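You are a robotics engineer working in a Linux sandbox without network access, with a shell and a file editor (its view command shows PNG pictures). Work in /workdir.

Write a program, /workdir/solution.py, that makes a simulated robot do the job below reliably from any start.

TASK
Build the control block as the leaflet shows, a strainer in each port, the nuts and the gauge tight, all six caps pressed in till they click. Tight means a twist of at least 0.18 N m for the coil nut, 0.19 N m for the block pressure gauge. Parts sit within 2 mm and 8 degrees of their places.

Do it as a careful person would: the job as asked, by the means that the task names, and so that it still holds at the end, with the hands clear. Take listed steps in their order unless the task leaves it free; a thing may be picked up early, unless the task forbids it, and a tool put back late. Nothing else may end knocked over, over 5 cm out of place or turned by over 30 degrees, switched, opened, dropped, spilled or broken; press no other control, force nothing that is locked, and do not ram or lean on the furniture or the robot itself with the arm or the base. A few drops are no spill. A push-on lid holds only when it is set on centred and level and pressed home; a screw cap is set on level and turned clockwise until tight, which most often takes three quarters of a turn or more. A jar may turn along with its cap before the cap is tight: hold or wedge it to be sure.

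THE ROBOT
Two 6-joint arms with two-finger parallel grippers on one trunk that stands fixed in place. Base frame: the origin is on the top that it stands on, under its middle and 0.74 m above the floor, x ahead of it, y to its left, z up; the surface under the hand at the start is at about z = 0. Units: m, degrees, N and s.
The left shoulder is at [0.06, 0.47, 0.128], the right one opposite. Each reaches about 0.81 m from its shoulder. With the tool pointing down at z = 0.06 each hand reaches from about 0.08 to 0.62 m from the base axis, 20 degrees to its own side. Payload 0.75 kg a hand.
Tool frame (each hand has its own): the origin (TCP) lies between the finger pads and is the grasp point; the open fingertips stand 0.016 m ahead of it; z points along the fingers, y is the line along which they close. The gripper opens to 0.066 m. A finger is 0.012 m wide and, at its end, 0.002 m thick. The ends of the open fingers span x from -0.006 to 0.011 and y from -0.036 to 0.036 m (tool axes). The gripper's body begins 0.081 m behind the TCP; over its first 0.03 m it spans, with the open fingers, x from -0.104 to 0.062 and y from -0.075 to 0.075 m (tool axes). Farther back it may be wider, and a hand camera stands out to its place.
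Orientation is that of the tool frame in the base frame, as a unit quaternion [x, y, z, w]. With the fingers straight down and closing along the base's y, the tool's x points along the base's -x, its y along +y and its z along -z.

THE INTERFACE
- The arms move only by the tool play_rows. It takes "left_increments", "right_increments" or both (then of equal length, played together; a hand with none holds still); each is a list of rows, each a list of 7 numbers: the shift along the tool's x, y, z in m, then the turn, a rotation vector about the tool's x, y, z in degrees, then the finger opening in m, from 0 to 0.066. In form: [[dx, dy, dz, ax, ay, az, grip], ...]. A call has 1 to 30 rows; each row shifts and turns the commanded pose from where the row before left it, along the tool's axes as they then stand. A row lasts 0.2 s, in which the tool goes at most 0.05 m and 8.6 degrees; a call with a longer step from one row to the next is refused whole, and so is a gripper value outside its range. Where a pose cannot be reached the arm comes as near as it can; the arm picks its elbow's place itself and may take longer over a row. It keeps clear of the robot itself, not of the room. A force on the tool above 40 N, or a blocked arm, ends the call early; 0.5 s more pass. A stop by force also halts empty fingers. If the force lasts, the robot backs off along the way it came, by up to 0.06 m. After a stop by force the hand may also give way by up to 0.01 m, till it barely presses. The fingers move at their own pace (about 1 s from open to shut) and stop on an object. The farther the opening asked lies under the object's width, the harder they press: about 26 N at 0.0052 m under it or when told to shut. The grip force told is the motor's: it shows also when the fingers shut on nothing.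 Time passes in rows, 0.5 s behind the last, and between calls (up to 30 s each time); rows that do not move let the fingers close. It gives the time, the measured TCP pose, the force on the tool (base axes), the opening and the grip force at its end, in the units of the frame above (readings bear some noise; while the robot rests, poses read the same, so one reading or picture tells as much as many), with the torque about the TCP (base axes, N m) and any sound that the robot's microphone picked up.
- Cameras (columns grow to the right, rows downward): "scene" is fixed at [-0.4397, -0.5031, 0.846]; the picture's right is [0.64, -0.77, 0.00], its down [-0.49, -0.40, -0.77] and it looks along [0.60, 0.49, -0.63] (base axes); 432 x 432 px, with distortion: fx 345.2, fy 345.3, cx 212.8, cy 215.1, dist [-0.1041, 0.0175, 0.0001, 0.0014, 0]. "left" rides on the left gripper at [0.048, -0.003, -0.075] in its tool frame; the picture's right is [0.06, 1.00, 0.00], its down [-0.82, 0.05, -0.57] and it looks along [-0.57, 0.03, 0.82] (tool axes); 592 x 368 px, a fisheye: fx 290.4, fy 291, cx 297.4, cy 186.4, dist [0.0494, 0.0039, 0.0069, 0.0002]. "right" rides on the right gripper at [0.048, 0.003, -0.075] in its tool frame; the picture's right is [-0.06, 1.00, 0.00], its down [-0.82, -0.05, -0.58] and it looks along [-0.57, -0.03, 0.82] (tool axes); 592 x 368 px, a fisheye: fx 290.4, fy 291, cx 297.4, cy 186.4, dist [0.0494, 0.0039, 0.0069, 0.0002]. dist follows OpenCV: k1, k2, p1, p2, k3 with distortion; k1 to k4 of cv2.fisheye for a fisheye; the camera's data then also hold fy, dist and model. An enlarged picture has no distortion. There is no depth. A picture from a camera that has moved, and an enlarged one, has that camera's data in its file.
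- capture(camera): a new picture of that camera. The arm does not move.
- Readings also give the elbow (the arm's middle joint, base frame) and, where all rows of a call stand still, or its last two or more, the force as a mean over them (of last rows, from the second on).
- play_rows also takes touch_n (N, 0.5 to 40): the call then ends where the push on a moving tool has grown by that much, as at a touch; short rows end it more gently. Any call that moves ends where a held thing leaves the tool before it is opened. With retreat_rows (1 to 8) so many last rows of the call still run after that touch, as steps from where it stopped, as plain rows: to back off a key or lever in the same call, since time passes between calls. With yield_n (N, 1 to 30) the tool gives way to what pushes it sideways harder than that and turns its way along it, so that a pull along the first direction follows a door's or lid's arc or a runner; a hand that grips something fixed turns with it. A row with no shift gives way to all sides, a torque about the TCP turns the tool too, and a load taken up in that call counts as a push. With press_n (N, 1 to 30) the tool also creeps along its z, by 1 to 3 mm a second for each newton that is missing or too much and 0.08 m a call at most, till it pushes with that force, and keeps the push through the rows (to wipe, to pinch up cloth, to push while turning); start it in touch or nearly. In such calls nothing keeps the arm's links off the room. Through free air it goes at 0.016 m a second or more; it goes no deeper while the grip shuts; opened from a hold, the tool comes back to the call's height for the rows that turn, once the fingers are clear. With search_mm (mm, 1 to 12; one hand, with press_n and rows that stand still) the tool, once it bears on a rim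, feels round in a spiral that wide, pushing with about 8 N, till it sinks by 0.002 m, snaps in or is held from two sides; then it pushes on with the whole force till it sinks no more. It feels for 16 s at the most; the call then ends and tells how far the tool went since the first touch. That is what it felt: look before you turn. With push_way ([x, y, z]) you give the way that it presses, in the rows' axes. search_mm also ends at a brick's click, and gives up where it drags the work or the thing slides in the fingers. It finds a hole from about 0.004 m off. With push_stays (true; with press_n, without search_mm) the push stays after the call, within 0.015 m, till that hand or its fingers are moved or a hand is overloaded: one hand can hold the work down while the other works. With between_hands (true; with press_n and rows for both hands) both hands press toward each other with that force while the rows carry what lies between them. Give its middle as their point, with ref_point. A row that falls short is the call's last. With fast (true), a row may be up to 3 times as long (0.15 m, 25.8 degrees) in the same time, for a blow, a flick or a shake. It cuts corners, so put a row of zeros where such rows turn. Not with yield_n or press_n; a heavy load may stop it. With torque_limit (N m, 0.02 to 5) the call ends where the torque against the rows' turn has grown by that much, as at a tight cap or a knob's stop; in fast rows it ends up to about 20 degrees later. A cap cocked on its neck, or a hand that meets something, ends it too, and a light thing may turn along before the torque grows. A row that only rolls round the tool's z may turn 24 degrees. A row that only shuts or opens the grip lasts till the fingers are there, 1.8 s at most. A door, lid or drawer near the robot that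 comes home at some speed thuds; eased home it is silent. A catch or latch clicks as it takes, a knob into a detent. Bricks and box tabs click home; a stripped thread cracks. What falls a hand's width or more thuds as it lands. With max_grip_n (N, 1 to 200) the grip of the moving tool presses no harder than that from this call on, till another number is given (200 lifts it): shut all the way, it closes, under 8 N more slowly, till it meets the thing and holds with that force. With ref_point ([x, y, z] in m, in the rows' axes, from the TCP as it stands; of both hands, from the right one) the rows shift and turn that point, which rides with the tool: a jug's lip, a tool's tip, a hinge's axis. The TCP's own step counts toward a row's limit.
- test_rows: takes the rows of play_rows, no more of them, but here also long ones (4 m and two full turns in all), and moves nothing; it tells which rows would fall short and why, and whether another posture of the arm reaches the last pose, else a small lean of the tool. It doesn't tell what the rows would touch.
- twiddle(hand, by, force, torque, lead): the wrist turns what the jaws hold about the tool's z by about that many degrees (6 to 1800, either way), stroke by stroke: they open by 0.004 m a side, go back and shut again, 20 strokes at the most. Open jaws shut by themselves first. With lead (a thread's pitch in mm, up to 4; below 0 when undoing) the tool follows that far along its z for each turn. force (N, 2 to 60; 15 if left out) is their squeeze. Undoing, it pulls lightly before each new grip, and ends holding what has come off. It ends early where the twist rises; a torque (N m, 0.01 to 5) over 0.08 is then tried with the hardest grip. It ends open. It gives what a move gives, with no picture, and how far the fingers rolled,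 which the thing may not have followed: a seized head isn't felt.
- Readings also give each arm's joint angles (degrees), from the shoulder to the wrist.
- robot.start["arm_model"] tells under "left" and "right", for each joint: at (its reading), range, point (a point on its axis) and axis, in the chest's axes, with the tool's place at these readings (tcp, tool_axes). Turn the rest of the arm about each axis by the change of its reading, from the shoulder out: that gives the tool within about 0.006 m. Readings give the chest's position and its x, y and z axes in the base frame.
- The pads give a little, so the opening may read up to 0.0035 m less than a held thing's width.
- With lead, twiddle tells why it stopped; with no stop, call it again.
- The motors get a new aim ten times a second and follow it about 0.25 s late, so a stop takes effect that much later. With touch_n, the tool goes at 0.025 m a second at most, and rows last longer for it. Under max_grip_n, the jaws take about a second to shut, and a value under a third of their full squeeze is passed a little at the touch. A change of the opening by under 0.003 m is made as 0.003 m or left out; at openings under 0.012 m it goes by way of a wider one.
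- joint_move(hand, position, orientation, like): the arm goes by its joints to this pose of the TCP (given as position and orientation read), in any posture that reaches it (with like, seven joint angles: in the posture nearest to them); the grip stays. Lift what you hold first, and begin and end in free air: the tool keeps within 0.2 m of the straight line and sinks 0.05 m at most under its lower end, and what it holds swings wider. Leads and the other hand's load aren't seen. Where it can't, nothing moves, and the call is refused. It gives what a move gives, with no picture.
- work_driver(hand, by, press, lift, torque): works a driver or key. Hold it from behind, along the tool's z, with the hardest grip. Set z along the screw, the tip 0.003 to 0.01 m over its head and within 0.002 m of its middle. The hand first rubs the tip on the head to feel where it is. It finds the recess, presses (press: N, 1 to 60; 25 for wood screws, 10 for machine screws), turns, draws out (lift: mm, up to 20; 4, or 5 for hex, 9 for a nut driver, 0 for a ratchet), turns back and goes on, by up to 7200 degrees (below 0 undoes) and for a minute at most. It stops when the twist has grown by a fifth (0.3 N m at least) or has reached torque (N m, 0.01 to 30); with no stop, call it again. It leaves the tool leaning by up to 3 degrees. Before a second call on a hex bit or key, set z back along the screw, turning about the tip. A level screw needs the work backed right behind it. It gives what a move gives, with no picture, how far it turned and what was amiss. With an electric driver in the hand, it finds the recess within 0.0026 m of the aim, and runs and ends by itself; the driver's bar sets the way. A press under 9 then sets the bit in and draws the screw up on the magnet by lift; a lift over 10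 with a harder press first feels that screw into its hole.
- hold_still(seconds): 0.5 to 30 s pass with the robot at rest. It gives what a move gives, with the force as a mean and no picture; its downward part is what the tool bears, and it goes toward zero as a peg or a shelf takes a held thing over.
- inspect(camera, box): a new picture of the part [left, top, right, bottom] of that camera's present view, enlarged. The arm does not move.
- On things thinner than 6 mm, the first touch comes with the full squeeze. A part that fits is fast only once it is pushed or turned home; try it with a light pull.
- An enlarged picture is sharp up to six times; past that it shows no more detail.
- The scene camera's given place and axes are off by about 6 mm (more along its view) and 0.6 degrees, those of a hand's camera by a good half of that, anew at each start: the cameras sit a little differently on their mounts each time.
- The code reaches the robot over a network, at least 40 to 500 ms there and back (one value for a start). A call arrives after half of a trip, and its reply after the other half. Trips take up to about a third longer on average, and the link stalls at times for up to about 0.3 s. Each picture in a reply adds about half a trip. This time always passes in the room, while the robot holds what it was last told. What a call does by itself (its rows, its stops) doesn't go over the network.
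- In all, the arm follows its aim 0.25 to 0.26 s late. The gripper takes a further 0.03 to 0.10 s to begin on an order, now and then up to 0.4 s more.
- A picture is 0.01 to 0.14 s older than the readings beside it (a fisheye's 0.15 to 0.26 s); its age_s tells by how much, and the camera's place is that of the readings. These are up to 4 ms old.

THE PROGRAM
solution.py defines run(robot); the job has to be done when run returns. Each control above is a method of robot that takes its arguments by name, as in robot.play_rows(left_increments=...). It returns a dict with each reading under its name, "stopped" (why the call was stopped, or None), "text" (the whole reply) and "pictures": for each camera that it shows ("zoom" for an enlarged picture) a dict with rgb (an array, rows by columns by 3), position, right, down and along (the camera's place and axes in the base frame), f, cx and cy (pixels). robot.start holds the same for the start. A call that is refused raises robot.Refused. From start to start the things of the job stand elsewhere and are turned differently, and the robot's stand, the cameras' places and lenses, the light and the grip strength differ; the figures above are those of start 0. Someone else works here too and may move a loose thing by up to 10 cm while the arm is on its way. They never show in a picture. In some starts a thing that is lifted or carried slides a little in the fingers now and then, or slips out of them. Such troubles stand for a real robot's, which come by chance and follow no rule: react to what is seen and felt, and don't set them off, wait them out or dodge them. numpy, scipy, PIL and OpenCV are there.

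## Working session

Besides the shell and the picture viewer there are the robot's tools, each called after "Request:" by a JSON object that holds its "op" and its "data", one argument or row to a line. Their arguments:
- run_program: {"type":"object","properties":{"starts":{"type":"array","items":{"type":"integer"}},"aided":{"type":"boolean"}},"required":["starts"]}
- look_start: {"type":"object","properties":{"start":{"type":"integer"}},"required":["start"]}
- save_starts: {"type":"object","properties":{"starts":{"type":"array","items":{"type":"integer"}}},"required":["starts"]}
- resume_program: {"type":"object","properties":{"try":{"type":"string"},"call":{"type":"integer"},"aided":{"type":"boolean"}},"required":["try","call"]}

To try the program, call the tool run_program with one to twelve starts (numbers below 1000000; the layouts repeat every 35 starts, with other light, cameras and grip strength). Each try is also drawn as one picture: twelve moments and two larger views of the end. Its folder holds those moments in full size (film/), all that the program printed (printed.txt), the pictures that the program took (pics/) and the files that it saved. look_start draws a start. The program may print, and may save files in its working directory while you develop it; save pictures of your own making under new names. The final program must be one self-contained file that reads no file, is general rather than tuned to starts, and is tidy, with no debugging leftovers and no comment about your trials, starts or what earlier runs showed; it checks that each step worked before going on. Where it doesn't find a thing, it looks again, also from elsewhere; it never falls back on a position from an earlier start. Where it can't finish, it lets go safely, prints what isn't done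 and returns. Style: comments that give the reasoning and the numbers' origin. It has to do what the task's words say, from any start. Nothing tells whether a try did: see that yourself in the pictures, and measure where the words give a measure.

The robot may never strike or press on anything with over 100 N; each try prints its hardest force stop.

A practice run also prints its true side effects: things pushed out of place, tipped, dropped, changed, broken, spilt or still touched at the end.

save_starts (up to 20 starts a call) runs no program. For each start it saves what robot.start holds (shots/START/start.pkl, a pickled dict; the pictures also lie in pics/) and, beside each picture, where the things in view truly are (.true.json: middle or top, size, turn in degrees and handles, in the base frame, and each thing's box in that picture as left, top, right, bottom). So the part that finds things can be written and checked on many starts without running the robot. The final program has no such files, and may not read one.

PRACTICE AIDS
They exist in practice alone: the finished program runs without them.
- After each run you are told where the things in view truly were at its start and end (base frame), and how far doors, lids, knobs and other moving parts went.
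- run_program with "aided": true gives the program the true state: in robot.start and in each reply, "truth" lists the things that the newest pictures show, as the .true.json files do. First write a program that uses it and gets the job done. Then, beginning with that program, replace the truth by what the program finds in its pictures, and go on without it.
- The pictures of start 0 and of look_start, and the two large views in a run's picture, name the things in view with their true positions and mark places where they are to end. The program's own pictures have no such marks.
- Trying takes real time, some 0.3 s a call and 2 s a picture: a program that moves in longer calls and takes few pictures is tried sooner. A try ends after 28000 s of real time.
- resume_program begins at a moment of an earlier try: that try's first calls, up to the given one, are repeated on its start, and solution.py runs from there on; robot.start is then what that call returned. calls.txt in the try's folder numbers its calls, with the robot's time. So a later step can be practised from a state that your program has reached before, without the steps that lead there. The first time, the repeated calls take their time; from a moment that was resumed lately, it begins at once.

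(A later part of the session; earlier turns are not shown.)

```bash
cd /workdir && cat dev/src/90_run.py dev/hooks.py dev/src/50_detect.py
```

```text
# ---------------------------------------------------------------- the job

class Job:
    """Works through the leaflet's steps: strainers, port caps, gauge, spacers, coils, nuts, terminal caps."""
    PATIENCE = 10  # setbacks in a row after which a step is given up

    def __init__(self, robot):
        self.bench, self.seats, self.seat, self.lost_at = Bench(robot), {}, None, None

    def lay_out(self):
        """The seats' heights (mm over the table) were found by letting each part down onto the block."""
        for shape, places, home, mouth, handed in (
                (STRAINER, PORTS, 25, 56, 43), (PORT_CAP, PORTS, 48, 56, 48), (GAUGE, [GAUGE_HOLE], 44, 56, 52),
                (SPACER, STEMS, 65, 127, 65), (COIL, STEMS, 74, 127, 74), (NUT, STEMS, 118, 127, 123),
                (TERMINAL_CAP, STEMS + COIL.SOCKET, 94, 102, 94)):
            self.seats[shape] = [Seat(shape, self.bench.block @ pose((*place[:2], home * MM)),
                                      (mouth - home) * MM, (handed - home) * MM) for place in places]

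    def work(self):
        if not self.seats:
            self.bench.survey(self.bench.calibrate())
            self.lay_out()
        for shape, seats in self.seats.items():
            setbacks = 0
            while not all(seat.done for seat in seats):
                left = sum(not seat.done for seat in seats)
                checkpoint(self)  #D
                try:
                    self.advance(seats, Planner(self.bench, shape, whim=0.7 * setbacks))
                except Setback as setback:
                    print(f"{shape.name}: {setback}")
                    setbacks += 1
                    self.recover()
                    if setbacks > self.PATIENCE:
                        raise
                if sum(not seat.done for seat in seats) < left:
                    setbacks = 0

    def advance(self, seats, planner):
        """Takes the next step towards filling these seats."""
        bench, shape = self.bench, planner.shape
        for seat in seats:
            if seat.part and not seat.done:
                return self.finish(seat)
        arm = next((arm for arm in bench.arms if arm.load), None)
        if arm is None:
            if bench.missing(shape) > 0 and self.find(seats):
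                return
            parts = [part for part in bench.loose if part.shape is shape]
            if not parts:
                raise Setback("none is to be seen")
            self.seat, arm, *grasp = planner.choose_pick(parts, [seat for seat in seats if not seat.part])
            note('\nPICK', shape.name, seats.index(self.seat), arm.hand, grasp[0].middle[:2], 'rest%d lean%.0f' % (grasp[0].rest, angle_between((grasp[0].T @ grasp[1])[:3, 2], -EZ) / DEG))  #D
            pick(bench, arm, *grasp)
        place, rest = planner.choose_release(arm, self.seat)
        note('\nTO', 'seat' if rest is None else 'rest%d' % rest, place[:2, 3], 'lean%.0f' % (angle_between((place @ inv(arm.load.T))[:3, 2], -EZ) / DEG))  #D
        if rest is not None:
            return set_down(bench, arm, place, rest)
        self.lost_at = self.seat.home[:3, 3]
        if not self.occupied(self.seat, insert(bench, arm, self.seat, place)):
            raise Setback("it is not seen in its place")

    def view_of(self, seat):
        """A picture of the seat from close by, taken from the robot's side."""
        bench, point = self.bench, seat.home[:3, 3] + EZ * min(seat.shape.high[2], 0.03)
        arm = min(bench.arms, key=lambda arm: norm(point - shoulder(arm.hand)) - 0.08 * (arm in bench.out))
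        bench.go(arm, within_reach(arm, looking_at(point, SIDE[arm.hand] * 35 * DEG, 0, 0.17)), 0.05)
        return arm.look(point, seat.shape.span + 0.02)

    def occupied(self, seat, view):
        """Whether the picture shows a part in the seat; the map follows what it shows."""
        T = height_in_seat(self.bench, view, seat, sorted({0, seat.handed, min(seat.mouth, seat.handed + 5 * MM)}))
        if seat.part:
            self.bench.fitted.remove(seat.part)
        seat.part = None if T is None else Part(seat.shape, T)
        if seat.part:
            self.bench.fitted.append(seat.part)
        return T is not None

    def finish(self, seat):
        """Tightens or presses what needs it, and counts the seat as done if the part is seen at home."""
        note('\nFINISH', seat.shape.name)  #D
        if seat.twist:
            tighten(self.bench, seat)
        elif seat.snaps and not seat.clicked:
            push_home(self.bench, seat)
        elif (seat.part.T - seat.home)[2, 3] < 2 * MM:
            seat.done = True
            return
        if not self.occupied(seat, self.view_of(seat)) or (seat.part.T - seat.home)[2, 3] > 2 * MM:
            raise Setback("it is not seen at home")
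        if seat.snaps and not seat.clicked:
            raise Setback("no click was heard")
        if seat.shape is NUT:
            self.aim_at_socket(self.seats[NUT].index(seat))
        seat.done = True

    def aim_at_socket(self, n):
        """The nut may have taken its coil along as far as the rail allows, and the socket with it."""
        coil, cap = self.seats[COIL][n], self.seats[TERMINAL_CAP][n]
        T = height_in_seat(self.bench, self.view_of(coil), coil, [0])
        if T is None:
            raise Setback("the coil under the nut cannot be made out")
        coil.part.T = T
        cap.home[:2, 3] = apply(T, COIL.SOCKET)[:2]

    def find(self, seats):
        """Looks for a part that is unaccounted for; returns whether it turned out to be in a seat."""
        for seat in seats:
            if not seat.part and self.lost_at is not None and norm((seat.home[:3, 3] - self.lost_at)[:2]) < 0.03:
                if self.occupied(seat, self.view_of(seat)):
                    return True
        self.bench.search([seats[0].shape], self.lost_at)
        return False

    def recover(self):
        """After a setback: notes a lost load, frees the fingers and draws the hand straight up."""
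        for arm in self.bench.out:
            try:
                if arm.load and not arm.holding():
                    self.lost_at, arm.load = arm.tool[:3, 3], None
                if not arm.load and arm.grip == 0:
                    arm.set_grip(arm.width + 0.008)
                tips = apply(arm.tool @ arm.load.T, arm.load.shape.corners) if arm.load else apply(arm.tool, [PAD])
                over_block = (np.abs(apply(inv(self.bench.block), arm.tool[:3, 3]))[:2] < (0.09, 0.17)).all()
                rise = (STEM_TOP + 0.015 if over_block else 0.05) - tips[:, 2].min()
                if rise > 0:
                    arm.rise(rise)
            except Setback as setback:
                print(f"while backing off: {setback}")

    def leave(self):
        for arm in list(self.bench.out):
            self.bench.park(arm)


def run(robot):
    job = Job(robot)
    try:
        job.work()
    except Setback as setback:
        print(f"giving up: {setback}")
    job.leave()
# ---- development hooks
import pickle, time, os, sys, traceback, re, io
STATE=dict(calls=0,time=0,reply={},looks=0,ck=0)
LOG=open('log.txt','a',buffering=1)
class Proxy:
    def __init__(s,robot): s._r=robot; s.start=robot.start; s.Refused=robot.Refused
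    def __getattr__(s,name):
        f=getattr(s._r,name)
        def call(**k):
            try: r=f(**k)
            except s.Refused as e: note('REFUSED',name,str(e)[:100]); raise
            STATE['calls']+=1; STATE['time']=r.get('time_s',STATE['time']); STATE['reply']=r
            if name in ('play_rows','joint_move'):
                STATE['moved']=r; t=said()
                if ('stopped' in t or 'heard' in t or 'short' in t) and not ('press_n' in k or 'torque_limit' in k): note('!!',t)
            return r
        return call
def said():
    keep=[l for l in STATE['moved']['text'].split('\n') if not l.startswith(('left_','right_','chest','time_s','left joints','right joints','truth'))]
    t='|'.join(keep)
    for a,b in (('; the commanded pose is now the measured one',''),('tool went since the first touch','went'),('it sank and bears again, or is held from two sides','sank'),('the torque grew by the amount asked','torque'),(' hand)',')')): t=t.replace(a,b)
    return t[:220]
def _fmt(a):
    if isinstance(a,Fit): return '%d/%.2f'%(a.count,a.share)
    if isinstance(a,np.ndarray) and a.ndim==1: return '['+' '.join('%.1f'%(x*1e3 if i<3 else x/DEG) for i,x in enumerate(a))+']'
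    if isinstance(a,list) and not a: return ''
    return str(a)
def note(tag,*a,view=None,fit=None):
    if view is not None:
        with open('fits.pkl','ab') as f: pickle.dump((view.index,tag,fit[0].name,fit[1]),f)
    LOG.write('%s%4.0f %s%s %s\n'%('\n'*tag.count('\n'),STATE['time'],tag.strip(),'' if view is None else '#%d'%view.index,' '.join(_fmt(x) for x in a)))
def record(*a):
    with open('rec.pkl','ab') as f: pickle.dump(a,f)
_print=print
def print(*a):
    note('PRINT',*a); STATE['prints']=STATE.get('prints',0)+1
    if STATE['prints']<=4: _print('%.0f'%STATE['time'],str(*a)[:110])
_look=Arm.look
def _look2(self,*a,**k):
    v=_look(self,*a,**k); pic=STATE['reply']['pictures']['zoom']; v.index=STATE['looks']; STATE['looks']+=1
    ok,jpg=cv2.imencode('.jpg',pic['rgb'],[cv2.IMWRITE_JPEG_QUALITY,95,cv2.IMWRITE_JPEG_SAMPLING_FACTOR,cv2.IMWRITE_JPEG_SAMPLING_FACTOR_444])
    rec=dict(pic={k:x for k,x in pic.items() if k!='rgb'},jpg=jpg,hand=self.hand,q=self.q.copy(),reading=self.reading,width=self.width,offsets=self.offsets.copy(),mount=self.mount.copy(),base=self.base.copy(),mount_doubt=self.mount_doubt,time=STATE['time'],by=sys._getframe(1).f_code.co_name,truth=STATE['reply'].get('truth'),load=self.load and (self.load.shape.name,self.load.T))
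    with open('looks.pkl','ab') as f: pickle.dump(rec,f)
    return v
Arm.look=_look2
class _P(pickle.Pickler):
    def persistent_id(s,o):
        if isinstance(o,Shape): return 'S'+o.name
        if isinstance(o,Proxy): return 'R'
        if isinstance(o,type) and o.__name__ in ('Job','Bench','Arm','Calibration','Solid','Part','Seat','View'): return 'C'+o.__name__
        if isinstance(o,np.ndarray) and o.shape==(592,592,3): return 'N'
class _U(pickle.Unpickler):
    def persistent_load(s,p): return {'S':lambda:[x for x in SHAPES if x.name==p[1:]][0],'R':lambda:s.robot,'C':lambda:globals()[p[1:]],'N':lambda:None}[p[0]]()
def checkpoint(job):
    import gzip
    os.makedirs('ck',exist_ok=True)
    with gzip.open('ck/%d.pkl'%STATE['ck'],'wb',1) as f: _P(f,2).dump(job)
    LOG.write('     ck%d t=%.1f calls=%d\n'%(STATE['ck'],STATE['time'],STATE['calls'])); STATE['ck']+=1
def restore(path,robot):
    import gzip
    u=_U(gzip.open(path)); u.robot=robot; return u.load()
def run(robot):
    t0=time.time(); c0=time.process_time(); robot=Proxy(robot); job=restore(RESUME,robot) if RESUME else Job(robot)
    try:
        try: globals().get('experiment',Job.work)(job)
        except Setback as e: print(f'giving up: {e}')
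        checkpoint(job); job.leave()
    except Exception: note('CRASH',traceback.format_exc()); _print(traceback.format_exc()[-500:])
    _print('done',[sum(s.done for s in S) for S in job.seats.values()],'setbacks',STATE.get('prints',0),'sim %.0f real %.0f cpu %.0f'%(STATE['time'],time.time()-t0,time.process_time()-c0))
# ---------------------------------------------------------------- finding things on the table

TABLE_COLOUR = np.array([124, 158, 189])  # the blue mat's usual shade, for pictures that show little of it


def colour_masks(view, hidden):
    """Sorts the pixels by colour relative to the table's, which takes out exposure and colour cast.

    `warm` and `green` are logarithms of colour ratios. Measured in pictures under many lights:
    table 0, 0; grey 0.43, 0; brass 1.2, 0.15; yellow 1.6, 0.5; red 1.5, -0.55; green 0.15, 0.65.
    """
    rgb = view.rgb.astype(np.float32) + 8  # the offset calms the noise in dark pixels
    few = rgb[::4, ::4][hidden[::4, ::4] == 0]
    few = few[(few[:, 2] > 1.2 * few[:, 0]) & (few[:, 2] > few[:, 1]) & (few[:, 1] > 70)]
    r, light, b = np.log(rgb / np.float32(np.median(few, 0) if len(few) > 300 else TABLE_COLOUR)).transpose(2, 0, 1)
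    warm, green = r - b, light - (r + b) / 2
    masks = {"green": (green > 0.22) & (warm < 0.6),
             "red": (green < -0.2) & (warm > 0.6),
             "yellow": (warm > 0.6) & (green > np.maximum(0.15, 0.3 * (warm - 0.43))),
             "black": (warm < 0.7) & (green < 0.22) & ((light < -1.2) | (light < -0.5) & (warm > 0.27))}
    coloured = np.any(list(masks.values()), 0)
    masks["brass"] = (warm > 0.65) & ~coloured
    masks["metal"] = (warm > 0.24) & ~coloured | masks["yellow"]  # overexposed brass looks yellow
    masks["table"] = (np.abs(warm) < 0.2) & (np.abs(green) < 0.1) & (light > -0.9)
    return {name: (mask & (hidden == 0)).astype(np.uint8) for name, mask in masks.items()}


class Part:
    """A loose part at the pose T, lying in its shape's rest number `rest`; `weight` is how well it was seen."""

    def __init__(self, shape, T, rest=0, weight=0.0):
        self.shape, self.T, self.rest, self.weight = shape, T, rest, weight

    @property
    def middle(self):
        return apply(self.T, self.shape.middle)

    def lumps(self):
        return [apply(self.T, lump) for lump in self.shape.lumps]

    def solids(self):
        return [Solid(self.T, lump.min(0), lump.max(0), self.shape.round) for lump in self.shape.lumps]

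    def refit(self, view, spread, reaches):
        """Fits the part's x, y, z and turn to the picture, with the doubts `spread`."""
        seen_from, T, middle = inv(view.camera), self.T, self.middle
        fit = self.shape.fit(view, lambda x: seen_from @ pivoted(middle, pose(x[:3], rz(x[3]))) @ T, spread, reaches)
        self.T = view.camera @ fit.T
        return fit

    def showing(self, view, hidden):
        """The pixels of the part's silhouette that are not hidden, and their share of the whole."""
        silhouette = view.cover(self.lumps(), view.camera) > 0
        Y = apply(inv(view.camera) @ self.T, self.shape.corners)
        if Y[:, 2].min() < 0.01 or not silhouette.any():
            return silhouette, 0.0
        uv = np.float32(view.pixels(Y))
        framed, whole = (cv2.contourArea(cv2.convexHull(corners)) for corners in (uv.clip(0, view.size - 1), uv))
        pixels = silhouette & (hidden == 0)
        return pixels, framed / whole * pixels.sum() / silhouette.sum()


def guesses_for(view, shape, blob, hidden, level):
    """Slides the silhouette of each way to lie over the blob; returns (overlap, part), the best first."""
    centre = np.argwhere(blob).mean(0)[::-1]
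    place, depth = view.on_level(centre, level + shape.middle[2])
    zoom = 16 / (shape.span * view.f / depth)  # the part fills about 32 px of a window of 80
    window = np.c_[np.eye(2) * zoom, 40 - zoom * centre]
    inside, unknown = (cv2.warpAffine(np.float32(mask), window, (80, 80), borderValue=border)
                       for mask, border in ((blob, 0), (hidden, 1)))
    outside, seen_from, guesses = np.maximum(1 - inside - unknown, 0), inv(view.camera), []
    for rest, lying in enumerate(shape.rests):
        height = level + apply(lying, shape.middle)[2]
        place = view.on_level(centre, height)[0]
        for yaw in np.arange(1 if shape.spins(rest) else 18) * 20 * DEG:
            T = pose((*place[:2], level), rz(yaw)) @ lying
            stamp = np.zeros((56, 56), np.uint8)
            for lump in shape.lumps:
                uv = (view.pixels(apply(seen_from @ T, lump)) - centre) * zoom + 28
                cv2.fillConvexPoly(stamp, cv2.convexHull(np.round(uv * 8).astype(np.int32)), 255, cv2.LINE_8, 3)
            stamp = cv2.blur(stamp, (3, 3)).astype(np.float32) ** 2 / 255 ** 2  # takes off the drawn border
            hit, miss = (cv2.matchTemplate(mask, stamp, cv2.TM_CCORR) for mask in (inside, outside))
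            _, best, _, at = cv2.minMaxLoc(hit / (inside.sum() + miss))
            shift = view.on_level(centre + (np.array(at) - 12) / zoom, height)[0] - place
            guesses.append((best, Part(shape, moved(T, shift), rest)))
    return sorted(guesses, key=lambda guess: -guess[0])


def explain_blob(view, shapes, blob, hidden, level):
    """The part that explains the blob best by silhouette and edges, or None."""
    best, best_score = None, 0.5
    for shape in shapes:
        guesses, tried = guesses_for(view, shape, blob, hidden, level), []
        for share, part in guesses:
            if share < max(0.55, guesses[0][0] - 0.1) or len(tried) == 5:
                break
            if any(norm(rotvec(inv(T) @ part.T)) < 45 * DEG for T in tried):
                continue
            tried.append(part.T)
            distance = norm(part.middle - view.camera[:3, 3])
            reach = max(4, 0.16 * shape.span * view.f / distance)
            fit = part.refit(view, (4 * MM, 4 * MM, 0.01 * MM, 0.2), np.geomspace(reach, 3, 4))
            pixels, showing = part.showing(view, hidden)
            score = (pixels & blob).sum() / (pixels | blob).sum() * (0.5 + 0.5 * fit.score) + 0.03 * (part.rest == 0)
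            if score > best_score and fit.share > 0.45:
                # A half-hidden part is easily taken for another one, or for lying another way.
                part.weight = (score * showing) ** 3 / distance
                best, best_score = part if showing > 0.6 else None, score
    return best


def find_parts(view, masks, hidden, level=0.0):
    """All parts that lie on the given level in the picture."""
    found = []
    for colour in ("red", "yellow", "green", "black", "metal"):
        mask = cv2.morphologyEx(masks[colour], cv2.MORPH_OPEN, np.ones((3, 3), np.uint8))
        mask = cv2.morphologyEx(mask, cv2.MORPH_CLOSE, np.ones((3, 3), np.uint8))
        for contour in cv2.findContours(mask, cv2.RETR_EXTERNAL, cv2.CHAIN_APPROX_SIMPLE)[0]:
            centre, radius = cv2.minEnclosingCircle(contour)
            place, depth = view.on_level(centre, level + 0.01)
            ray = view.camera[:3, 3] - place
            area, radius = cv2.contourArea(contour) * (depth / view.f) ** 2, radius * depth / view.f
            if area < 80 * MM ** 2 or norm(ray) > 0.6 or ray[2] < 0.55 * norm(ray):
                continue
            blob = cv2.drawContours(np.zeros_like(mask), [contour], 0, 1, -1) > 0
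            brass = masks["brass"][blob].mean()
            shapes = [shape for shape in SHAPES if shape.colour == colour and area > 0.4 * shape.span ** 2
                      and radius < 1.6 * shape.span and {NUT: brass > 0.25, STRAINER: 0.05 < brass < 0.75}.get(shape, True)]
            part = explain_blob(view, shapes, blob & (hidden == 0), hidden, level)
            if part:
                found.append(part)
    return found


def find_footprint(sights, frame, size, level):
    """The pose of a pale rectangle of known size with bare table round it, or None.

    `sights` are views with their colour masks. They vote on a map round `frame`, near and steep
    views the most; a vote for the table counts double, as a pale pixel may only hide it.
    """
    step, count, band = 0.0025, 440, 6
    grid = (np.dstack(np.meshgrid(np.arange(count), np.arange(count), [0], indexing="ij"))
            - (count / 2, count / 2, 0)) * step
    votes = np.zeros((2, count, count))
    for view, masks in sights:
        Y = apply(inv(view.camera) @ frame, grid + EZ * level)
        weight = (view.camera[2, 3] / norm(Y, axis=2) ** 2) ** 3 * (Y[..., 2] > 0.02)
        at = view.pixels(np.maximum(Y, (-9, -9, 0.02))).astype(np.float32)
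        votes += [share * weight * cv2.remap(masks[name], at, None, cv2.INTER_NEAREST)
                  for name, share in (("metal", 1), ("table", 2))]
    evidence = np.float32((votes[0] - votes[1]) / (votes.sum(0) + 1))
    half, best = np.array(size) / 2 / step, (0.3, None)
    reach = np.arange(-int(norm(half)) - band, int(norm(half)) + band + 1)
    offsets = np.dstack(np.meshgrid(reach, reach, indexing="ij"))
    for yaw in np.arange(-20, 21) * DEG:
        beyond = (np.abs(offsets @ rz(yaw)[:2, :2]) - half).max(2)
        stamp = np.float32(np.clip(-beyond, -1, 1) * (np.abs(beyond) < band))
        score = cv2.filter2D(evidence, -1, stamp / np.abs(stamp).sum(), borderType=cv2.BORDER_CONSTANT)
        if score.max() > best[0]:
            best = score.max(), frame @ pose(grid[np.unravel_index(score.argmax(), score.shape)], rz(yaw))
    return best[1]
```

```bash
cd /workdir && L() { grep -v -e REFUSED -e "out of reach" runs/023_start$1/log.txt; }; L 2 | awk '/PICK terminal/{f=1} f' | head -48 | cut -c1-170; echo ======; L 8 | awk '/PICK terminal/{f=1} f' | head -80 | cut -c1-170
```

```text
1408 PICK terminal cap 2 right [227.3 -121.3] rest1 lean45
1418 confirm#112 97/0.87 [-3.1 1.9 0.6 0.0 0.0 0.2] new
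1428 grasp [1.0 0.1 1.2] 2 [0.5 -0.0 -1.0] 2 w17.5/19.0
1431 exam#113 48/0.98 [-0.4 0.8 -0.3 -0.1 0.0 -0.2] n0

1431 TO rest0 [170.0 -40.0] lean45
1442 exam#114 45/0.94 [-1.0 -1.1 0.6 -0.1 0.1 -0.2] n0
1448 lower [1.4 -0.1 0.9] 2 0.3°
1449 rested [-0.4 -1.4 0.0 -0.1 0.2 0.3]
     ck37 t=1453.0 calls=793

1453 PICK terminal cap 0 left [169.2 -38.8] rest0 lean20
1469 confirm#116 101/0.89 [0.7 -0.8 -1.2 -0.0 -0.0 0.0] new
1477 grasp [-0.1 -1.1 0.6] 2 [0.0 -0.7 0.9] 1 w17.5/19.0
1479 exam#117 46/0.74 [-0.7 -0.8 -1.3 -0.1 -0.0 0.1] n0

1479 TO seat [315.2 161.8] lean20
1486 exam#118 53/0.83 [1.5 1.4 -0.4 0.0 -0.0 -0.0] n0
1490 lower [0.6 0.1 0.2] 2 0.1°
1492 peck [-0.6 0.1 -1.0] [-0.5 0.2 -4.2]
1493 down [-0.2 0.1 -0.1] -0.1
1495 push 10 [0.2 0.3 -0.8] [0.0, 0.0, 0.1, 0.1, -0.1, -0.3] [3.1, -3.9, 14.0] 
1496 push 16 [0.2 0.4 -0.8] [0.0, 0.0, 0.1, 0.1, -0.1, -0.2] [1.2, -0.5, 16.9] 
1498 push 22 [0.3 0.4 -0.9] [0.0, 0.0, 0.1, 0.1, -0.1, -0.2] [1.6, -1.6, 22.3] 
1501 !! heard: snap
1503 seat#119 96/0.95 [0.2 -0.1 -1.0 0.0 -0.0 0.0]
     ck38 t=1503.3 calls=822

1503 FINISH terminal cap
1515 touch [0.8 -0.3 26.7]
1517 push 16 [0.0 0.1 0.0] [0.0, -0.1, 0.1, 0.0, -0.2, -0.0] [2.5, -2.1, 22.5] 
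1519 push 22 [0.0 0.1 0.0] [0.0, -0.1, 0.2, 0.0, -0.2, -0.0] [4.6, -3.9, 29.5] 
1520 push 27 [0.0 0.1 0.0] [0.0, -0.2, 0.2, 0.0, -0.3, 0.0] [2.1, -3.4, 31.4] 
1522 push 32 [0.0 0.1 0.0] [0.0, -0.2, 0.2, 0.0, -0.3, 0.0] [-0.5, 1.0, 34.3] 
1532 seat#120 98/0.97 [0.3 -0.3 -2.0 0.0 -0.0 0.0]
1532 PRINT terminal cap: no click was heard
     ck39 t=1531.6 calls=835

1532 FINISH terminal cap
1538 touch [0.1 -1.3 26.8]
1540 push 16 [0.0 0.2 -0.1] [0.1, -0.2, 0.3, -0.1, -0.3, -0.0] [-0.9, 2.0, 18.6] 
1542 push 22 [0.0 0.2 -0.1] [0.1, -0.2, 0.3, -0.1, -0.3, -0.0] [1.8, -1.4, 23.3] 
1544 push 27 [0.1 0.3 -0.1] [0.1, -0.2, 0.3, -0.1, -0.3, -0.0] [1.5, -0.5, 30.2] 
1545 push 32 [0.1 0.3 -0.1] [0.1, -0.2, 0.3, -0.1, -0.3, -0.1] [-0.9, 1.2, 33.8] 
1552 seat#121 96/0.96 [0.2 -0.2 -2.0 0.0 -0.0 0.0]
1552 PRINT terminal cap: no click was heard
     ck40 t=1552.0 calls=847

======
1589 PICK terminal cap 0 right [455.7 -243.8] rest1 lean45
1596 confirm#115 100/0.88 [-0.5 1.0 -0.6 0.0 0.0 0.6] new
1608 grasp [-0.3 -0.0 1.9] 1 [0.1 0.8 -1.0] 4 w17.5/19.0
1611 exam#116 45/0.96 [-0.1 0.6 -0.4 -0.0 -0.3 -0.0] n0

1611 TO rest0 [190.0 -80.0] lean45
1618 exam#117 48/0.96 [-0.6 0.4 0.3 0.0 -0.0 0.1] n0
1626 lower [0.3 -0.0 1.3] 3 0.3°
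1627 rested [0.0 0.5 -0.8 0.3 0.0 0.1]
     ck41 t=1630.7 calls=935

1631 PICK terminal cap 2 left [189.5 -80.1] rest0 lean20
1645 confirm#119 98/0.88 [-0.4 -0.1 -0.8 0.0 -0.0 0.0] new
1654 grasp [-0.4 -1.0 1.5] 2 [-0.1 0.5 -0.3] 1 w17.5/19.0
1656 exam#120 46/0.74 [-0.3 0.3 -2.2 -0.2 -0.1 0.1] n0

1656 TO seat [318.8 -18.2] lean20
1663 exam#121 54/0.86 [1.6 -1.0 -0.6 -0.2 0.0 0.1] n0
1665 lower [0.1 0.3 -0.4] 1 0.3°
1668 peck [-0.4 -0.9 -0.8] [-0.8 -0.6 -1.9] [-0.1 -0.2 -5.7]
1669 down [0.2 -0.4 1.1] 1.1
1672 push 10 [-0.1 0.8 -1.2] [0.0, -0.0, 0.2, -0.0, -0.1, -0.1] [-1.6, 5.2, 11.0] 
1674 !! heard: snap
1674 push 16 [0.2 0.9 -1.7] [0.1, 0.1, 0.2, 0.0, -0.0, -0.1] [0.8, -1.9, 19.8] ['heard: snap']
1676 !! heard: pop
1677 !! heard: snap
1679 seat#122 90/0.89 [0.2 0.4 -1.1 0.0 -0.0 0.0]
     ck42 t=1679.0 calls=962

1679 FINISH terminal cap
     ck43 t=1679.0 calls=962

1679 PICK terminal cap 1 right [286.2 -250.2] rest1 lean0
1690 confirm#123 120/0.94 [0.5 -0.1 -0.6 0.0 -0.0 0.5] new
1698 grasp [0.3 0.7 0.8] 2 [0.3 0.4 0.7] 1 w17.6/19.0
1700 exam#124 73/0.88 [0.3 0.8 -1.2 0.0 -0.1 0.0] n0

1700 TO rest1 [198.5 -71.5] lean0
1708 exam#125 73/0.89 [-0.7 -1.0 -0.1 -0.0 0.1 -0.2] n0
1712 lower [0.4 0.5 0.8] 1 0.2°
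1712 rested [0.1 -0.1 0.4 -0.1 -0.1 0.0]
     ck44 t=1716.1 calls=982

1716 PICK terminal cap 0 right [189.7 -80.2] rest1 lean45
1726 confirm#127 106/0.93 [-1.0 3.1 -0.2 -0.0 0.0 -0.0] new
1738 grasp [0.2 0.1 1.5] 3 [-0.3 -0.4 -1.0] 2 w17.5/19.0
1740 exam#128 46/0.98 [-0.2 0.2 0.0 -0.1 0.2 -0.1] n0

1740 TO rest0 [190.0 0.0] lean45
1751 exam#129 44/0.94 [-1.9 -0.2 0.2 -0.1 -0.1 -0.1] n0
1757 lower [0.3 0.5 0.8] 2 0.1°
1758 rested [0.1 0.3 -1.0 0.2 -0.0 0.1]
     ck45 t=1761.3 calls=1009

1761 PICK terminal cap 0 left [190.1 -0.2] rest0 lean20
1778 confirm#131 104/0.94 [-0.4 0.2 -0.8 -0.0 -0.0 0.0] new
1784 grasp [-0.6 0.5 -0.1] 1 [-0.0 0.6 0.1] 1 w17.6/19.0
1786 exam#132 55/0.86 [-1.2 0.1 -1.9 -0.1 0.2 0.1] n0

1786 TO seat [320.1 112.0] lean20
1792 exam#133 58/0.89 [1.8 -0.5 -0.4 0.1 0.2 -0.1] n0
1798 lower [0.3 0.4 -0.2] 3 0.3°
1801 peck [-0.6 -0.5 0.1] [-0.6 -0.5 -2.9] [-0.4 -0.3 -7.2]
1802 down [-0.2 -0.5 0.1] 0.1
1804 push 10 [0.1 0.5 -0.0] [0.1, -0.0, -0.0, -0.0, 0.1, 0.0] [1.1, -3.3, 14.2] 
1806 push 16 [0.2 0.6 -0.5] [0.1, -0.0, 0.1, -0.0, -0.1, 0.0] [3.1, -4.7, 19.3] 
1808 push 22 [0.3 0.7 -0.5] [0.1, -0.0, 0.2, 0.0, -0.1, 0.1] [1.9, -2.3, 22.9] 
1811 !! heard: snap
1813 seat#134 97/0.96 [-0.0 -0.3 -0.9 -0.0 0.0 0.0]
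     ck46 t=1813.2 calls=1039

1813 FINISH terminal cap
1824 touch [-0.0 -0.5 27.1]
1826 push 16 [0.1 0.3 0.2] [0.0, -0.1, 0.1, 0.0, -0.1, -0.1] [0.3, -1.5, 20.1] 
1828 push 22 [0.1 0.3 0.3] [0.0, -0.1, 0.1, 0.0, -0.1, -0.1] [-1.3, 0.2, 23.8] 
1830 push 27 [0.1 0.4 0.3] [0.0, -0.1, 0.1, 0.0, -0.1, -0.1] [3.9, -4.0, 33.5] 
1832 push 32 [0.1 0.5 0.4] [0.0, -0.1, 0.1, 0.0, -0.1, -0.1] [1.9, -0.8, 37.3] 
1842 seat#135 96/0.95 [-0.1 -0.4 -1.9 0.0 -0.0 0.0]
1842 PRINT terminal cap: no click was heard
     ck47 t=1841.6 calls=1051
```

```bash
cd /workdir && ls runs/023_start2 && sed -n '815,824p' runs/023_start2/calls.txt | cut -c1-260; echo; sed -n '954,963p' runs/023_start8/calls.txt | cut -c1-260; for s in 0 1 2 3 4 5 6 7 8 9; do echo "== $s"; grep -E "PICK (port|terminal)|push|heard|touch|FINISH (port|term)| down " runs/023_start$s/log.txt | awk '/PICK port/{f=1} f' | grep -E "push|heard|touch" | awk '{if($2=="push") printf "p%s(%s) ", $3, $6; else if ($2=="touch") printf "TOUCH "; else if ($2=="!!") printf "%s@%s | ", $4, $1}' | cut -c1-900; echo; done
```

```text
calls.txt
ck
film
film.png
fits.pkl
log.txt
looks.pkl
pics
printed.txt
rec.pkl
solution.py
815 1492.7 s play_rows
816 1494.6 s play_rows
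817 1496.3 s play_rows
818 1498.0 s play_rows
819 1500.1 s play_rows
820 1501.2 s play_rows
821 1503.3 s play_rows
822 1503.5 s inspect
823 1510.4 s play_rows
824 1511.3 s play_rows

954 1667.2 s joint_move
955 1668.1 s joint_move
956 1669.3 s play_rows
957 1671.6 s play_rows
958 1673.6 s play_rows
959 1675.7 s play_rows
960 1676.8 s play_rows
961 1679.0 s play_rows
962 1679.3 s inspect
963 1685.7 s play_rows
== 0
p10(-0.0]) p16(0.1]) snap@398 | p22(-0.8]) p10(-0.3]) p16(-0.3]) snap@467 | p22(-1.6]) p10(-0.2]) p16(-0.3]) snap@541 | p22(-1.5]) p10(-0.3]) snap@1726 | p16(-1.2]) p10(0.2]) p16(0.2]) p22(0.2]) TOUCH snap@1881 | p16(-1.1]) p10(-0.9]) snap@2029 | p16(-1.5]) 

== 1
p10(-0.3]) snap@339 | p16(-1.2]) p10(-0.2]) snap@372 | p16(-1.2]) p10(-0.1]) p16(-0.3]) snap@410 | p22(-1.4]) p10(-0.2]) p16(-0.5]) snap|stops@1474 | p22(-1.4]) p10(-0.4]) snap|stops@1557 | p16(-1.0]) p10(-0.1]) p16(-0.2]) p22(-0.2]) TOUCH snap|stops@1683 | p16(-1.2]) 

== 2
snap@368 | p10(-1.2]) p10(-0.3]) snap@403 | p16(-1.0]) p10(-0.6]) snap@482 | p16(-1.6]) p5(-3.8]) p10(-3.8]) p10(-0.8]) p16(-0.8]) p22(-0.9]) snap@1501 | TOUCH p16(0.0]) p22(0.0]) p27(0.0]) p32(0.0]) TOUCH p16(-0.1]) p22(-0.1]) p27(-0.1]) p32(-0.1]) TOUCH p16(0.0]) p22(0.0]) p27(0.0]) p32(0.0]) TOUCH p16(-0.0]) p22(-0.0]) p27(-0.0]) p32(-0.0]) TOUCH p16(0.1]) p22(-0.0]) p27(-0.0]) p32(-0.0]) TOUCH p16(-0.1]) p22(-0.1]) p27(-0.1]) p32(-0.1]) TOUCH p16(0.0]) p22(0.0]) p27(0.0]) p32(-0.0]) TOUCH p16(0.0]) p22(0.0]) p27(0.0]) p32(0.0]) TOUCH p16(0.1]) p22(-0.0]) p27(-0.0]) p32(-0.0]) TOUCH p16(0.1]) p22(0.0]) p27(0.0]) p32(0.0]) TOUCH p16(-0.0]) p22(-0.0]) p27(-0.0]) p32(-0.1]) 

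== 3
p10(-0.3]) snap|stops@430 | p16(-1.3]) p10(-0.3]) p16(-0.5]) snap|stops@474 | p22(-1.4]) p10(-0.3]) snap|stops@507 | p16(-1.2]) p10(-0.4]) p16(-0.6]) snap|stops@1702 | p22(-1.6]) p10(-0.9]) p16(-1.0]) snap|stops@1990 | p22(-2.0]) p10(-0.3]) snap|stops@2146 | p16(-1.7]) 

== 4
p10(-0.1]) p16(-0.5]) snap@377 | p22(-1.1]) p10(-0.2]) snap@441 | p16(-1.1]) p10(-0.1]) p16(-0.3]) snap@488 | p22(-1.2]) p5(-8.1]) p10(-8.5]) p10(-0.2]) p16(-0.2]) p22(-0.2]) TOUCH snap|stops@1764 | p16(-0.8]) p10(-0.3]) snap|stops@1844 | p16(-1.3]) p10(-0.2]) p16(-0.3]) p22(-0.4]) TOUCH snap|stops@1961 | p16(-0.7]) 

== 5
p10(-0.1]) snap@352 | p16(-0.9]) snap@399 | p10(-1.2]) p10(-0.2]) snap@476 | p16(-1.1]) p10(-0.1]) p16(-0.1]) p22(-0.2]) TOUCH snap@1449 | p16(-0.9]) snap@1525 | p10(-1.1]) p10(-0.3]) snap@1643 | p16(-0.9]) 

== 6
p10(-0.2]) p16(-0.4]) snap@390 | p22(-1.5]) p10(-0.1]) p16(-0.2]) snap@431 | p22(-1.3]) snap@473 | p10(-1.2]) p5(-3.5]) p10(-3.5]) snap@1440 | p10(-1.0]) p10(-0.3]) p16(-0.4]) snap@1581 | p22(-1.3]) p10(-0.3]) snap@1682 | p16(-1.5]) 

== 7
p10(-0.1]) p16(-0.3]) snap@360 | p22(-1.2]) p10(-0.2]) p16(-0.3]) snap@399 | p22(-1.3]) snap@478 | p10(-1.1]) p5(-5.4]) p10(-7.4]) p10(-0.8]) p16(-0.9]) p22(-0.9]) TOUCH snap@1646 | p16(-0.9]) p10(-0.2]) snap@1786 | p16(-1.0]) p10(-0.2]) snap@1896 | p16(-1.1]) 

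== 8
p10(0.0]) snap@333 | p16(-0.7]) p10(-0.0]) p16(0.0]) snap@374 | p22(-0.8]) p10(-0.1]) snap@587 | p16(-1.1]) p10(-1.2]) snap@1674 | p16(-1.7]) pop@1676 | snap@1677 | p10(-0.0]) p16(-0.5]) p22(-0.5]) snap@1811 | TOUCH p16(0.2]) p22(0.3]) p27(0.3]) p32(0.4]) TOUCH p16(0.3]) p22(0.4]) p27(0.3]) p32(0.5]) TOUCH p16(0.2]) p22(0.2]) p27(0.3]) TOUCH p16(0.2]) p22(0.3]) p27(0.3]) p32(0.4]) TOUCH p16(0.3]) p22(0.3]) p27(0.3]) p32(0.4]) TOUCH p16(0.2]) p22(0.3]) p27(0.4]) TOUCH p16(0.2]) p22(0.3]) p27(0.3]) p32(0.4]) TOUCH p16(0.2]) p22(0.2]) p27(0.3]) p32(0.4]) TOUCH p16(0.2]) p22(0.2]) p27(0.3]) TOUCH p16(0.2]) p22(0.3]) p27(0.3]) TOUCH p16(0.2]) p22(0.2]) p27(0.2]) 

== 9
p10(-0.4]) snap@419 | p16(-1.4]) p10(-0.0]) snap@466 | p16(-1.1]) p10(-0.2]) p16(-0.3]) snap@511 | p22(-1.4]) thud|stopped@940 | 
```

```bash
cd /workdir && L() { grep -v -e REFUSED -e "out of reach" runs/023_start$1/log.txt; }; L 1 | awk '$1>=1130 && $1<=1260' | cut -c1-260; echo =====;  L 3 | awk '$1>=1300 && $1<=1365' | cut -c1-260; echo ====; L 4 | awk '$1>=1350 && $1<=1410' | cut -c1-260
```

```text
1137 hold [-0.2 0.0 -0.4] 2 idle0.04 w26.0
1144 stroke 164° 0.13 [0.5 0.7 -0.3] 
1155 hold [0.3 -0.4 0.4] 2 idle0.07 w25.6
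1161 stroke 164° 0.12 [-0.4 1.4 0.3] 
1171 hold [0.1 -0.3 0.3] 2 idle0.08 w25.6
1181 stroke 164° 0.13 [-0.2 1.3 0.3] 
1191 hold [0.8 -0.0 0.5] 2 idle0.12 w25.8
1199 stroke 92° -0.04 [14.7 10.2 2.9] 
1204 !! stops so far: 1, the hardest at 57 N|stopped in row 8 (left): the force on the tool passed its limit at 57 N (the readings are from after the stop)
1216 hold [0.1 -0.1 -7.2] 6 idle0.05 w25.6
1218 nip [0.33, 0.37] 
1223 seat#103 102/0.74 [0.0 0.3 0.7 0.0 0.0 -0.0]
1224 seat#104 168/0.75 [0.8 0.2 -0.7 0.0 0.0 -0.5]
1224 PICK nut 2 left [415.5 31.7] rest0 lean20
1231 confirm#105 128/0.93 [0.5 0.4 0.6 -0.0 0.0 -0.0] new
1242 grasp [-0.5 0.1 0.5] 2 [0.1 0.6 0.2] 2 w25.6/26.4
1244 exam#106 71/0.80 [-0.9 0.3 0.9 0.0 -0.1 -0.0] n0
1244 TO seat [344.0 -66.5] lean20
1248 exam#107 74/0.84 [0.3 -0.7 0.1 -0.1 -0.2 0.1] n0
1253 lower [-0.2 0.0 1.2] 2 0.3°
1255 peck [0.4 0.0 -0.5] [0.6 -0.1 -3.9]
1257 down [0.6 0.0 5.2] 0.2
1260 seat#108 107/0.78 [0.3 0.4 5.9 0.0 -0.0 -0.0]
1260 FINISH nut
=====
1300 stroke 164° 0.16 [1.1 0.4 -0.5] stops so far: 1
1309 hold [0.1 0.0 -0.4] 1 idle0.09 w25.7
1316 stroke 165° 0.14 [0.3 0.8 -0.3] stops so far: 1
1325 hold [-0.2 0.4 -0.6] 1 idle0.12 w25.4
1333 stroke 110° 0.10 [16.9 8.0 0.8] stops so far: 1
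1337 !! stops so far: 2, the hardest at 59 N|stopped in row 8 (left): the force on the tool passed its limit at 59 N (the readings are from after the stop)
1340 !! stops so far: 3, the hardest at 59 N|stopped (left): the force on the tool passed its limit at 44 N (the readings are from after the stop)
1340 PRINT nut: stopped (left hand): the force on the tool passed its limit at 44 N (the readings are from after the stop); the commanded pose is now the measured one
1342 FINISH nut
1353 hold [-0.2 0.3 1.1] 1 idle0.11 w25.4
1355 stroke -156° 0.05 [0.7 -0.7 -1.1] stops so far: 3, the hardest at 59 N
1362 hold [-0.1 -0.2 0.2] 1 idle0.16 w25.7
====
1354 stroke 163° 0.15 [0.1 0.2 -1.3] 
1366 hold [0.2 -0.6 0.3] 2 idle0.13 w25.6
1374 stroke 79° -0.05 [14.6 10.4 2.5] 
1379 !! stops so far: 1, the hardest at 58 N|stopped in row 7 (left): the force on the tool passed its limit at 58 N (the readings are from after the stop)
1381 !! stops so far: 2, the hardest at 58 N|stopped (left): the force on the tool passed its limit at 44 N (the readings are from after the stop)
1382 PRINT nut: stopped (left hand): the force on the tool passed its limit at 44 N (the readings are from after the stop); the commanded pose is now the measured one
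1384 FINISH nut
1400 hold [-0.1 -0.5 1.2] 1 idle0.08 w25.6
1402 stroke -153° 0.11 [0.6 2.7 -0.9] stops so far: 2, the hardest at 58 N
1410 hold [0.5 -0.4 1.1] 1 idle0.08 w25.4
```

```bash
cd /workdir && for s in 0 1 2 3 4 5 6 7 8 9; do echo "== $s"; grep -E "FINISH (nut|gauge)|nip|stroke" runs/023_start$s/log.txt | awk '{if($2=="stroke") n++; else if ($2=="FINISH") {printf "%s: ", $3; n=0} else {$1="";$2=""; gsub(/0\./,"."); gsub(/,/,""); printf "%d strokes %s\n", n, $0}}' | cut -c1-170; done
```

```text
== 0
gauge: 5 strokes   [.22 .24 .25 .27 .28]
nut: 7 strokes   [.22 .23 .16 .17 .17 .1 .09 .18 .21 .27 .33]
nut: 7 strokes   [.19 .23 .25 .32]
nut: 7 strokes   [.29 .34]
== 1
gauge: 5 strokes   [.18 .25 .24 .3 .33]
nut: 7 strokes   [.2 .25 .3]
nut: 7 strokes   [.33 .37]
nut: 7 strokes   [.16 .2 .01 .12 .16 .13 .18 .21 .26 .24 .32]
== 2
gauge: 5 strokes   [.35 .38]
nut: 7 strokes   [.33 .38]
nut: 7 strokes   [.31 .28 .28 .21 .18 .17 .27]
nut: 7 strokes   [.37 .32]
== 3
gauge: 5 strokes   [.4 .35]
nut: 7 strokes   [.24 .28 .28 .26 .23]
nut: nut: 1 strokes   [.21 .21 .2 .15 .14 .06 .09 .15 .14 .17 .21 .24 .21 .2 .16 .09 .14 .08 .17 .26]
nut: nut: 1 strokes   [.26 .32]
== 4
gauge: 5 strokes   [.32 .34]
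nut: 7 strokes   [.15 .21 .23 .27 .33]
nut: nut: 1 strokes   [.33 .32]
nut: 7 strokes   [.21 .21 .12 .11 .16 .24 .26 .36]
== 5
gauge: 5 strokes   [.29 .33]
nut: 7 strokes   [.42 .32]
nut: 7 strokes   [.21 .18 .18 .23 .25 .29]
nut: 7 strokes   [.26 .26 .31]
== 6
gauge: 5 strokes   [.65 .4]
nut: 7 strokes   [.29 .34]
nut: 7 strokes   [.23 .2 .17 .14 .14 .18 .24 .25 .33]
nut: 7 strokes   [.3 .27 .09 .15 .21 .27 .26]
== 7
gauge: 5 strokes   [.22 .21 .26 .29 .33]
nut: 7 strokes   [.34 .3]
nut: 8 strokes   [.3 -.02 .09 .05 .23 .22 .22 .31]
nut: 7 strokes   [.26 .24 .24 .31]
== 8
gauge: 5 strokes   [.35 .38]
nut: 7 strokes   [.01 .15 .21 .22 .31]
nut: 7 strokes   [.26 .34]
nut: 7 strokes   [.3 .36]
== 9
gauge: 5 strokes   [.18 .28 .26 .31]
```

```bash
cd /workdir && for s in 0 1 2 3 4 5 6 7 8; do echo "== $s"; grep -E "FINISH (nut|gauge)|nip|stroke| hold " runs/023_start$s/log.txt | awk '{if($2=="hold") h=$1" "$7" "$8; if($2=="stroke") {a=$3+0; if (a<157) printf "  (%s) %s %s %s %s %s %s;", h, $1,$3,$4,$5,$6,$7} else if ($2=="FINISH") {printf "\n%s: ", $3} }' | cut -c1-250; echo; done; grep -n "" runs/023_start1/calls.txt | awk '$2>1188 && $2<1206' | head -20
```

```text
== 0

gauge:   (703 idle0.11 w47.9) 711 -54° -0.09 [-0.8 -0.0 -3.0];
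nut:   (1172 idle0.15 w25.7) 1179 53° 0.20 [0.1 5.2 -2.1];
nut:   (1371 idle0.11 w25.7) 1377 37° -0.01 [-1.2 0.7 -3.2];
nut:   (1570 idle0.13 w25.8) 1578 36° 0.03 [-4.3 -1.4 -0.0];

== 1

gauge:   (566 idle0.09 w47.8) 575 -53° 0.03 [0.5 1.4 -1.9];
nut:   (1010 idle0.12 w25.8) 1015 19° 0.01 [0.6 0.8 -3.7];
nut:   (1191 idle0.12 w25.8) 1199 92° -0.04 [14.7 10.2 2.9];
nut:   (1376 idle0.12 w25.6) 1383 22° 0.03 [-0.4 -0.5 -3.0];

== 2

gauge:   (632 idle0.11 w47.3) 641 -32° -0.01 [-0.4 1.0 -2.1];
nut:   (1030 idle0.11 w25.5) 1035 14° 0.13 [1.0 -0.7 -1.9];
nut:   (1203 idle0.10 w25.5) 1209 24° 0.07 [0.4 0.8 -2.6];
nut:   (1382 idle0.13 w25.2) 1388 26° 0.05 [0.1 1.8 -1.8];

== 3

gauge:   (719 idle0.14 w48.0) 726 -45° -0.05 [0.1 0.9 -4.6];
nut:   (1139 idle0.11 w25.7) 1147 10° 0.03 [0.4 0.8 -3.1];
nut:   (1325 idle0.12 w25.4) 1333 110° 0.10 [16.9 8.0 0.8];
nut:   (1353 idle0.11 w25.4) 1355 -156° 0.05 [0.7 -0.7 -1.1];
nut:   (1540 idle0.13 w25.7) 1549 120° 0.03 [17.4 7.2 -1.4];
nut:   (1572 idle0.13 w25.7) 1575 -147° 0.02 [0.7 -1.6 -1.3];

== 4

gauge:   (658 idle0.13 w47.3) 666 -43° -0.08 [0.3 1.2 -2.5];
nut:   (1132 idle0.15 w25.4) 1139 12° -0.00 [0.6 0.1 -3.5];
nut:   (1366 idle0.13 w25.6) 1374 79° -0.05 [14.6 10.4 2.5];
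nut:   (1400 idle0.08 w25.6) 1402 -153° 0.11 [0.6 2.7 -0.9];
nut:   (1605 idle0.14 w25.8) 1615 118° 0.04 [-16.0 11.5 -2.9];

== 5

gauge:   (611 idle0.10 w47.6) 620 -48° -0.08 [0.4 0.4 -3.2];
nut:   (983 idle0.11 w25.5) 990 33° 0.02 [0.9 2.6 -2.8];
nut:   (1149 idle0.11 w25.8) 1155 19° 0.01 [-0.0 -0.9 -2.8];
nut:   (1320 idle0.11 w25.5) 1326 13° 0.03 [0.9 -0.7 -3.1];

== 6

gauge:   (622 idle0.12 w47.9) 629 -37° -0.03 [0.0 -0.3 -2.8];
nut:   (1022 idle0.13 w25.6) 1027 29° 0.02 [0.2 1.3 -3.0];
nut:   (1182 idle0.10 w25.8) 1188 26° 0.07 [-0.2 3.6 -3.1];
nut:   (1355 idle0.07 w25.3) 1360 24° -0.00 [0.4 0.8 -0.2];

== 7

gauge:   (634 idle0.10 w48.0) 643 -53° 0.01 [0.1 1.9 -3.2];
nut:   (1084 idle0.14 w26.0) 1090 29° -0.01 [-0.4 0.9 -1.2];
nut:   (1304 idle0.10 w25.6) 1312 4° 0.04 [0.2 0.7 0.1];
nut:   (1515 idle0.10 w26.0) 1522 15° -0.00 [-0.4 0.3 -4.6];

== 8

gauge:   (755 idle0.10 w47.9) 764 -47° -0.05 [0.2 2.9 -3.6];
nut:   (1178 idle0.07 w25.6) 1184 17° -0.07 [-0.3 2.4 -1.0];
nut:   (1362 idle0.08 w25.6) 1367 10° 0.01 [-0.1 1.3 -2.2];
nut:   (1563 idle0.12 w25.6) 1568 13° 0.09 [0.0 -0.3 -1.3];

692:692 1188.4 s joint_move
693:693 1189.3 s joint_move
694:694 1190.1 s play_rows
695:695 1191.0 s play_rows
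696:696 1197.9 s play_rows
697:697 1198.7 s joint_move
698:698 1201.0 s play_rows
699:699 1203.6 s play_rows
700:700 1204.4 s joint_move
701:701 1205.3 s joint_move
```

```bash
cd /workdir && for s in 3 5 6 8; do echo "== $s"; awk '/PICK|TO /{p=$0} /REFUSED|out of reach|blocked|short/{if(p!=lp){print p; print "    " substr($0,1,250); lp=p}}' runs/023_start$s/log.txt | cut -c1-260; done; for s in 0 1 2 4 7 9; do echo "== $s";  grep -c -E "REFUSED|out of reach|blocked|short" runs/023_start$s/log.txt; done
```

```text
== 3
 241 PICK strainer 1 right [65.4 -333.9] rest0 lean10
     250 REFUSED joint_move it found no way there; nothing moved
1592 PICK terminal cap 1 right [274.7 -385.6] rest1 lean45
    1603 REFUSED joint_move it found no way there; nothing moved
1708 PICK terminal cap 2 right [274.4 -385.1] rest1 lean45
    1724 !! right hand out of reach, approached as far as the arm can: row 1 (row 1: the arm would meet the robot's body; short by 0.011 m and 0.0 degrees)|stops so far: 5, the hardest at 60 N
1742 PICK terminal cap 2 right [275.2 -383.2] rest1 lean40
    1756 !! right hand out of reach, approached as far as the arm can: row 1 (row 1: the arm would meet the robot's body; short by 0.004 m and 0.0 degrees)|stops so far: 5, the hardest at 60 N
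1770 PICK terminal cap 0 right [274.5 -383.4] rest1 lean40
    1777 !! right hand out of reach, approached as far as the arm can: row 1 (row 1: the arm would meet the robot's body; short by 0.004 m and 0.0 degrees)|stops so far: 5, the hardest at 60 N
1792 PICK terminal cap 0 right [274.4 -385.6] rest1 lean45
    1798 REFUSED joint_move it found no way there; nothing moved
1833 PICK terminal cap 0 right [271.1 -394.5] rest1 lean50
    1845 REFUSED joint_move it found no way there; nothing moved
1871 PICK terminal cap 0 right [271.4 -393.9] rest1 lean40
    1885 !! right hand out of reach, approached as far as the arm can: row 1 (row 1: the arm would meet the robot's body; short by 0.006 m and 0.0 degrees)|stops so far: 5, the hardest at 60 N
1899 PICK terminal cap 2 right [271.6 -394.5] rest1 lean46
    1912 REFUSED joint_move it found no way there; nothing moved
== 5
 404 PICK port cap 0 right [12.2 -312.8] rest0 lean10
     413 REFUSED joint_move it found no way there; nothing moved
== 6
 237 PICK strainer 1 right [174.1 -391.2] rest0 lean10
     246 REFUSED joint_move it found no way there; nothing moved
 258 PICK strainer 1 right [173.7 -390.8] rest0 lean10
     266 REFUSED joint_move it found no way there; nothing moved
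== 8
 379 PICK port cap 2 right [215.6 -458.3] rest0 lean0
     390 REFUSED joint_move it found no way there; nothing moved
 411 PICK port cap 2 right [215.4 -456.1] rest0 lean0
     416 REFUSED joint_move it found no way there; nothing moved
 450 PICK port cap 2 right [215.4 -456.4] rest0 lean0
     456 !! right hand out of reach, approached as far as the arm can: row 1 (row 1: the arm would meet the robot's body; short by 0.004 m and 0.0 degrees)
 470 PICK port cap 2 right [215.6 -456.4] rest0 lean0
     475 REFUSED joint_move it found no way there; nothing moved
 502 PICK port cap 2 right [215.1 -456.4] rest0 lean0
     509 !! right hand out of reach, approached as far as the arm can: row 1 (row 1: the arm would meet the robot's body; short by 0.004 m and 0.0 degrees)
 522 PICK port cap 2 right [215.4 -456.3] rest0 lean0
     527 REFUSED joint_move it found no way there; nothing moved
 554 PICK port cap 2 right [213.8 -453.8] rest0 lean0
     563 REFUSED joint_move it found no way there; nothing moved
== 0
0
== 1
0
== 2
0
== 4
0
== 7
0
== 9
0
```

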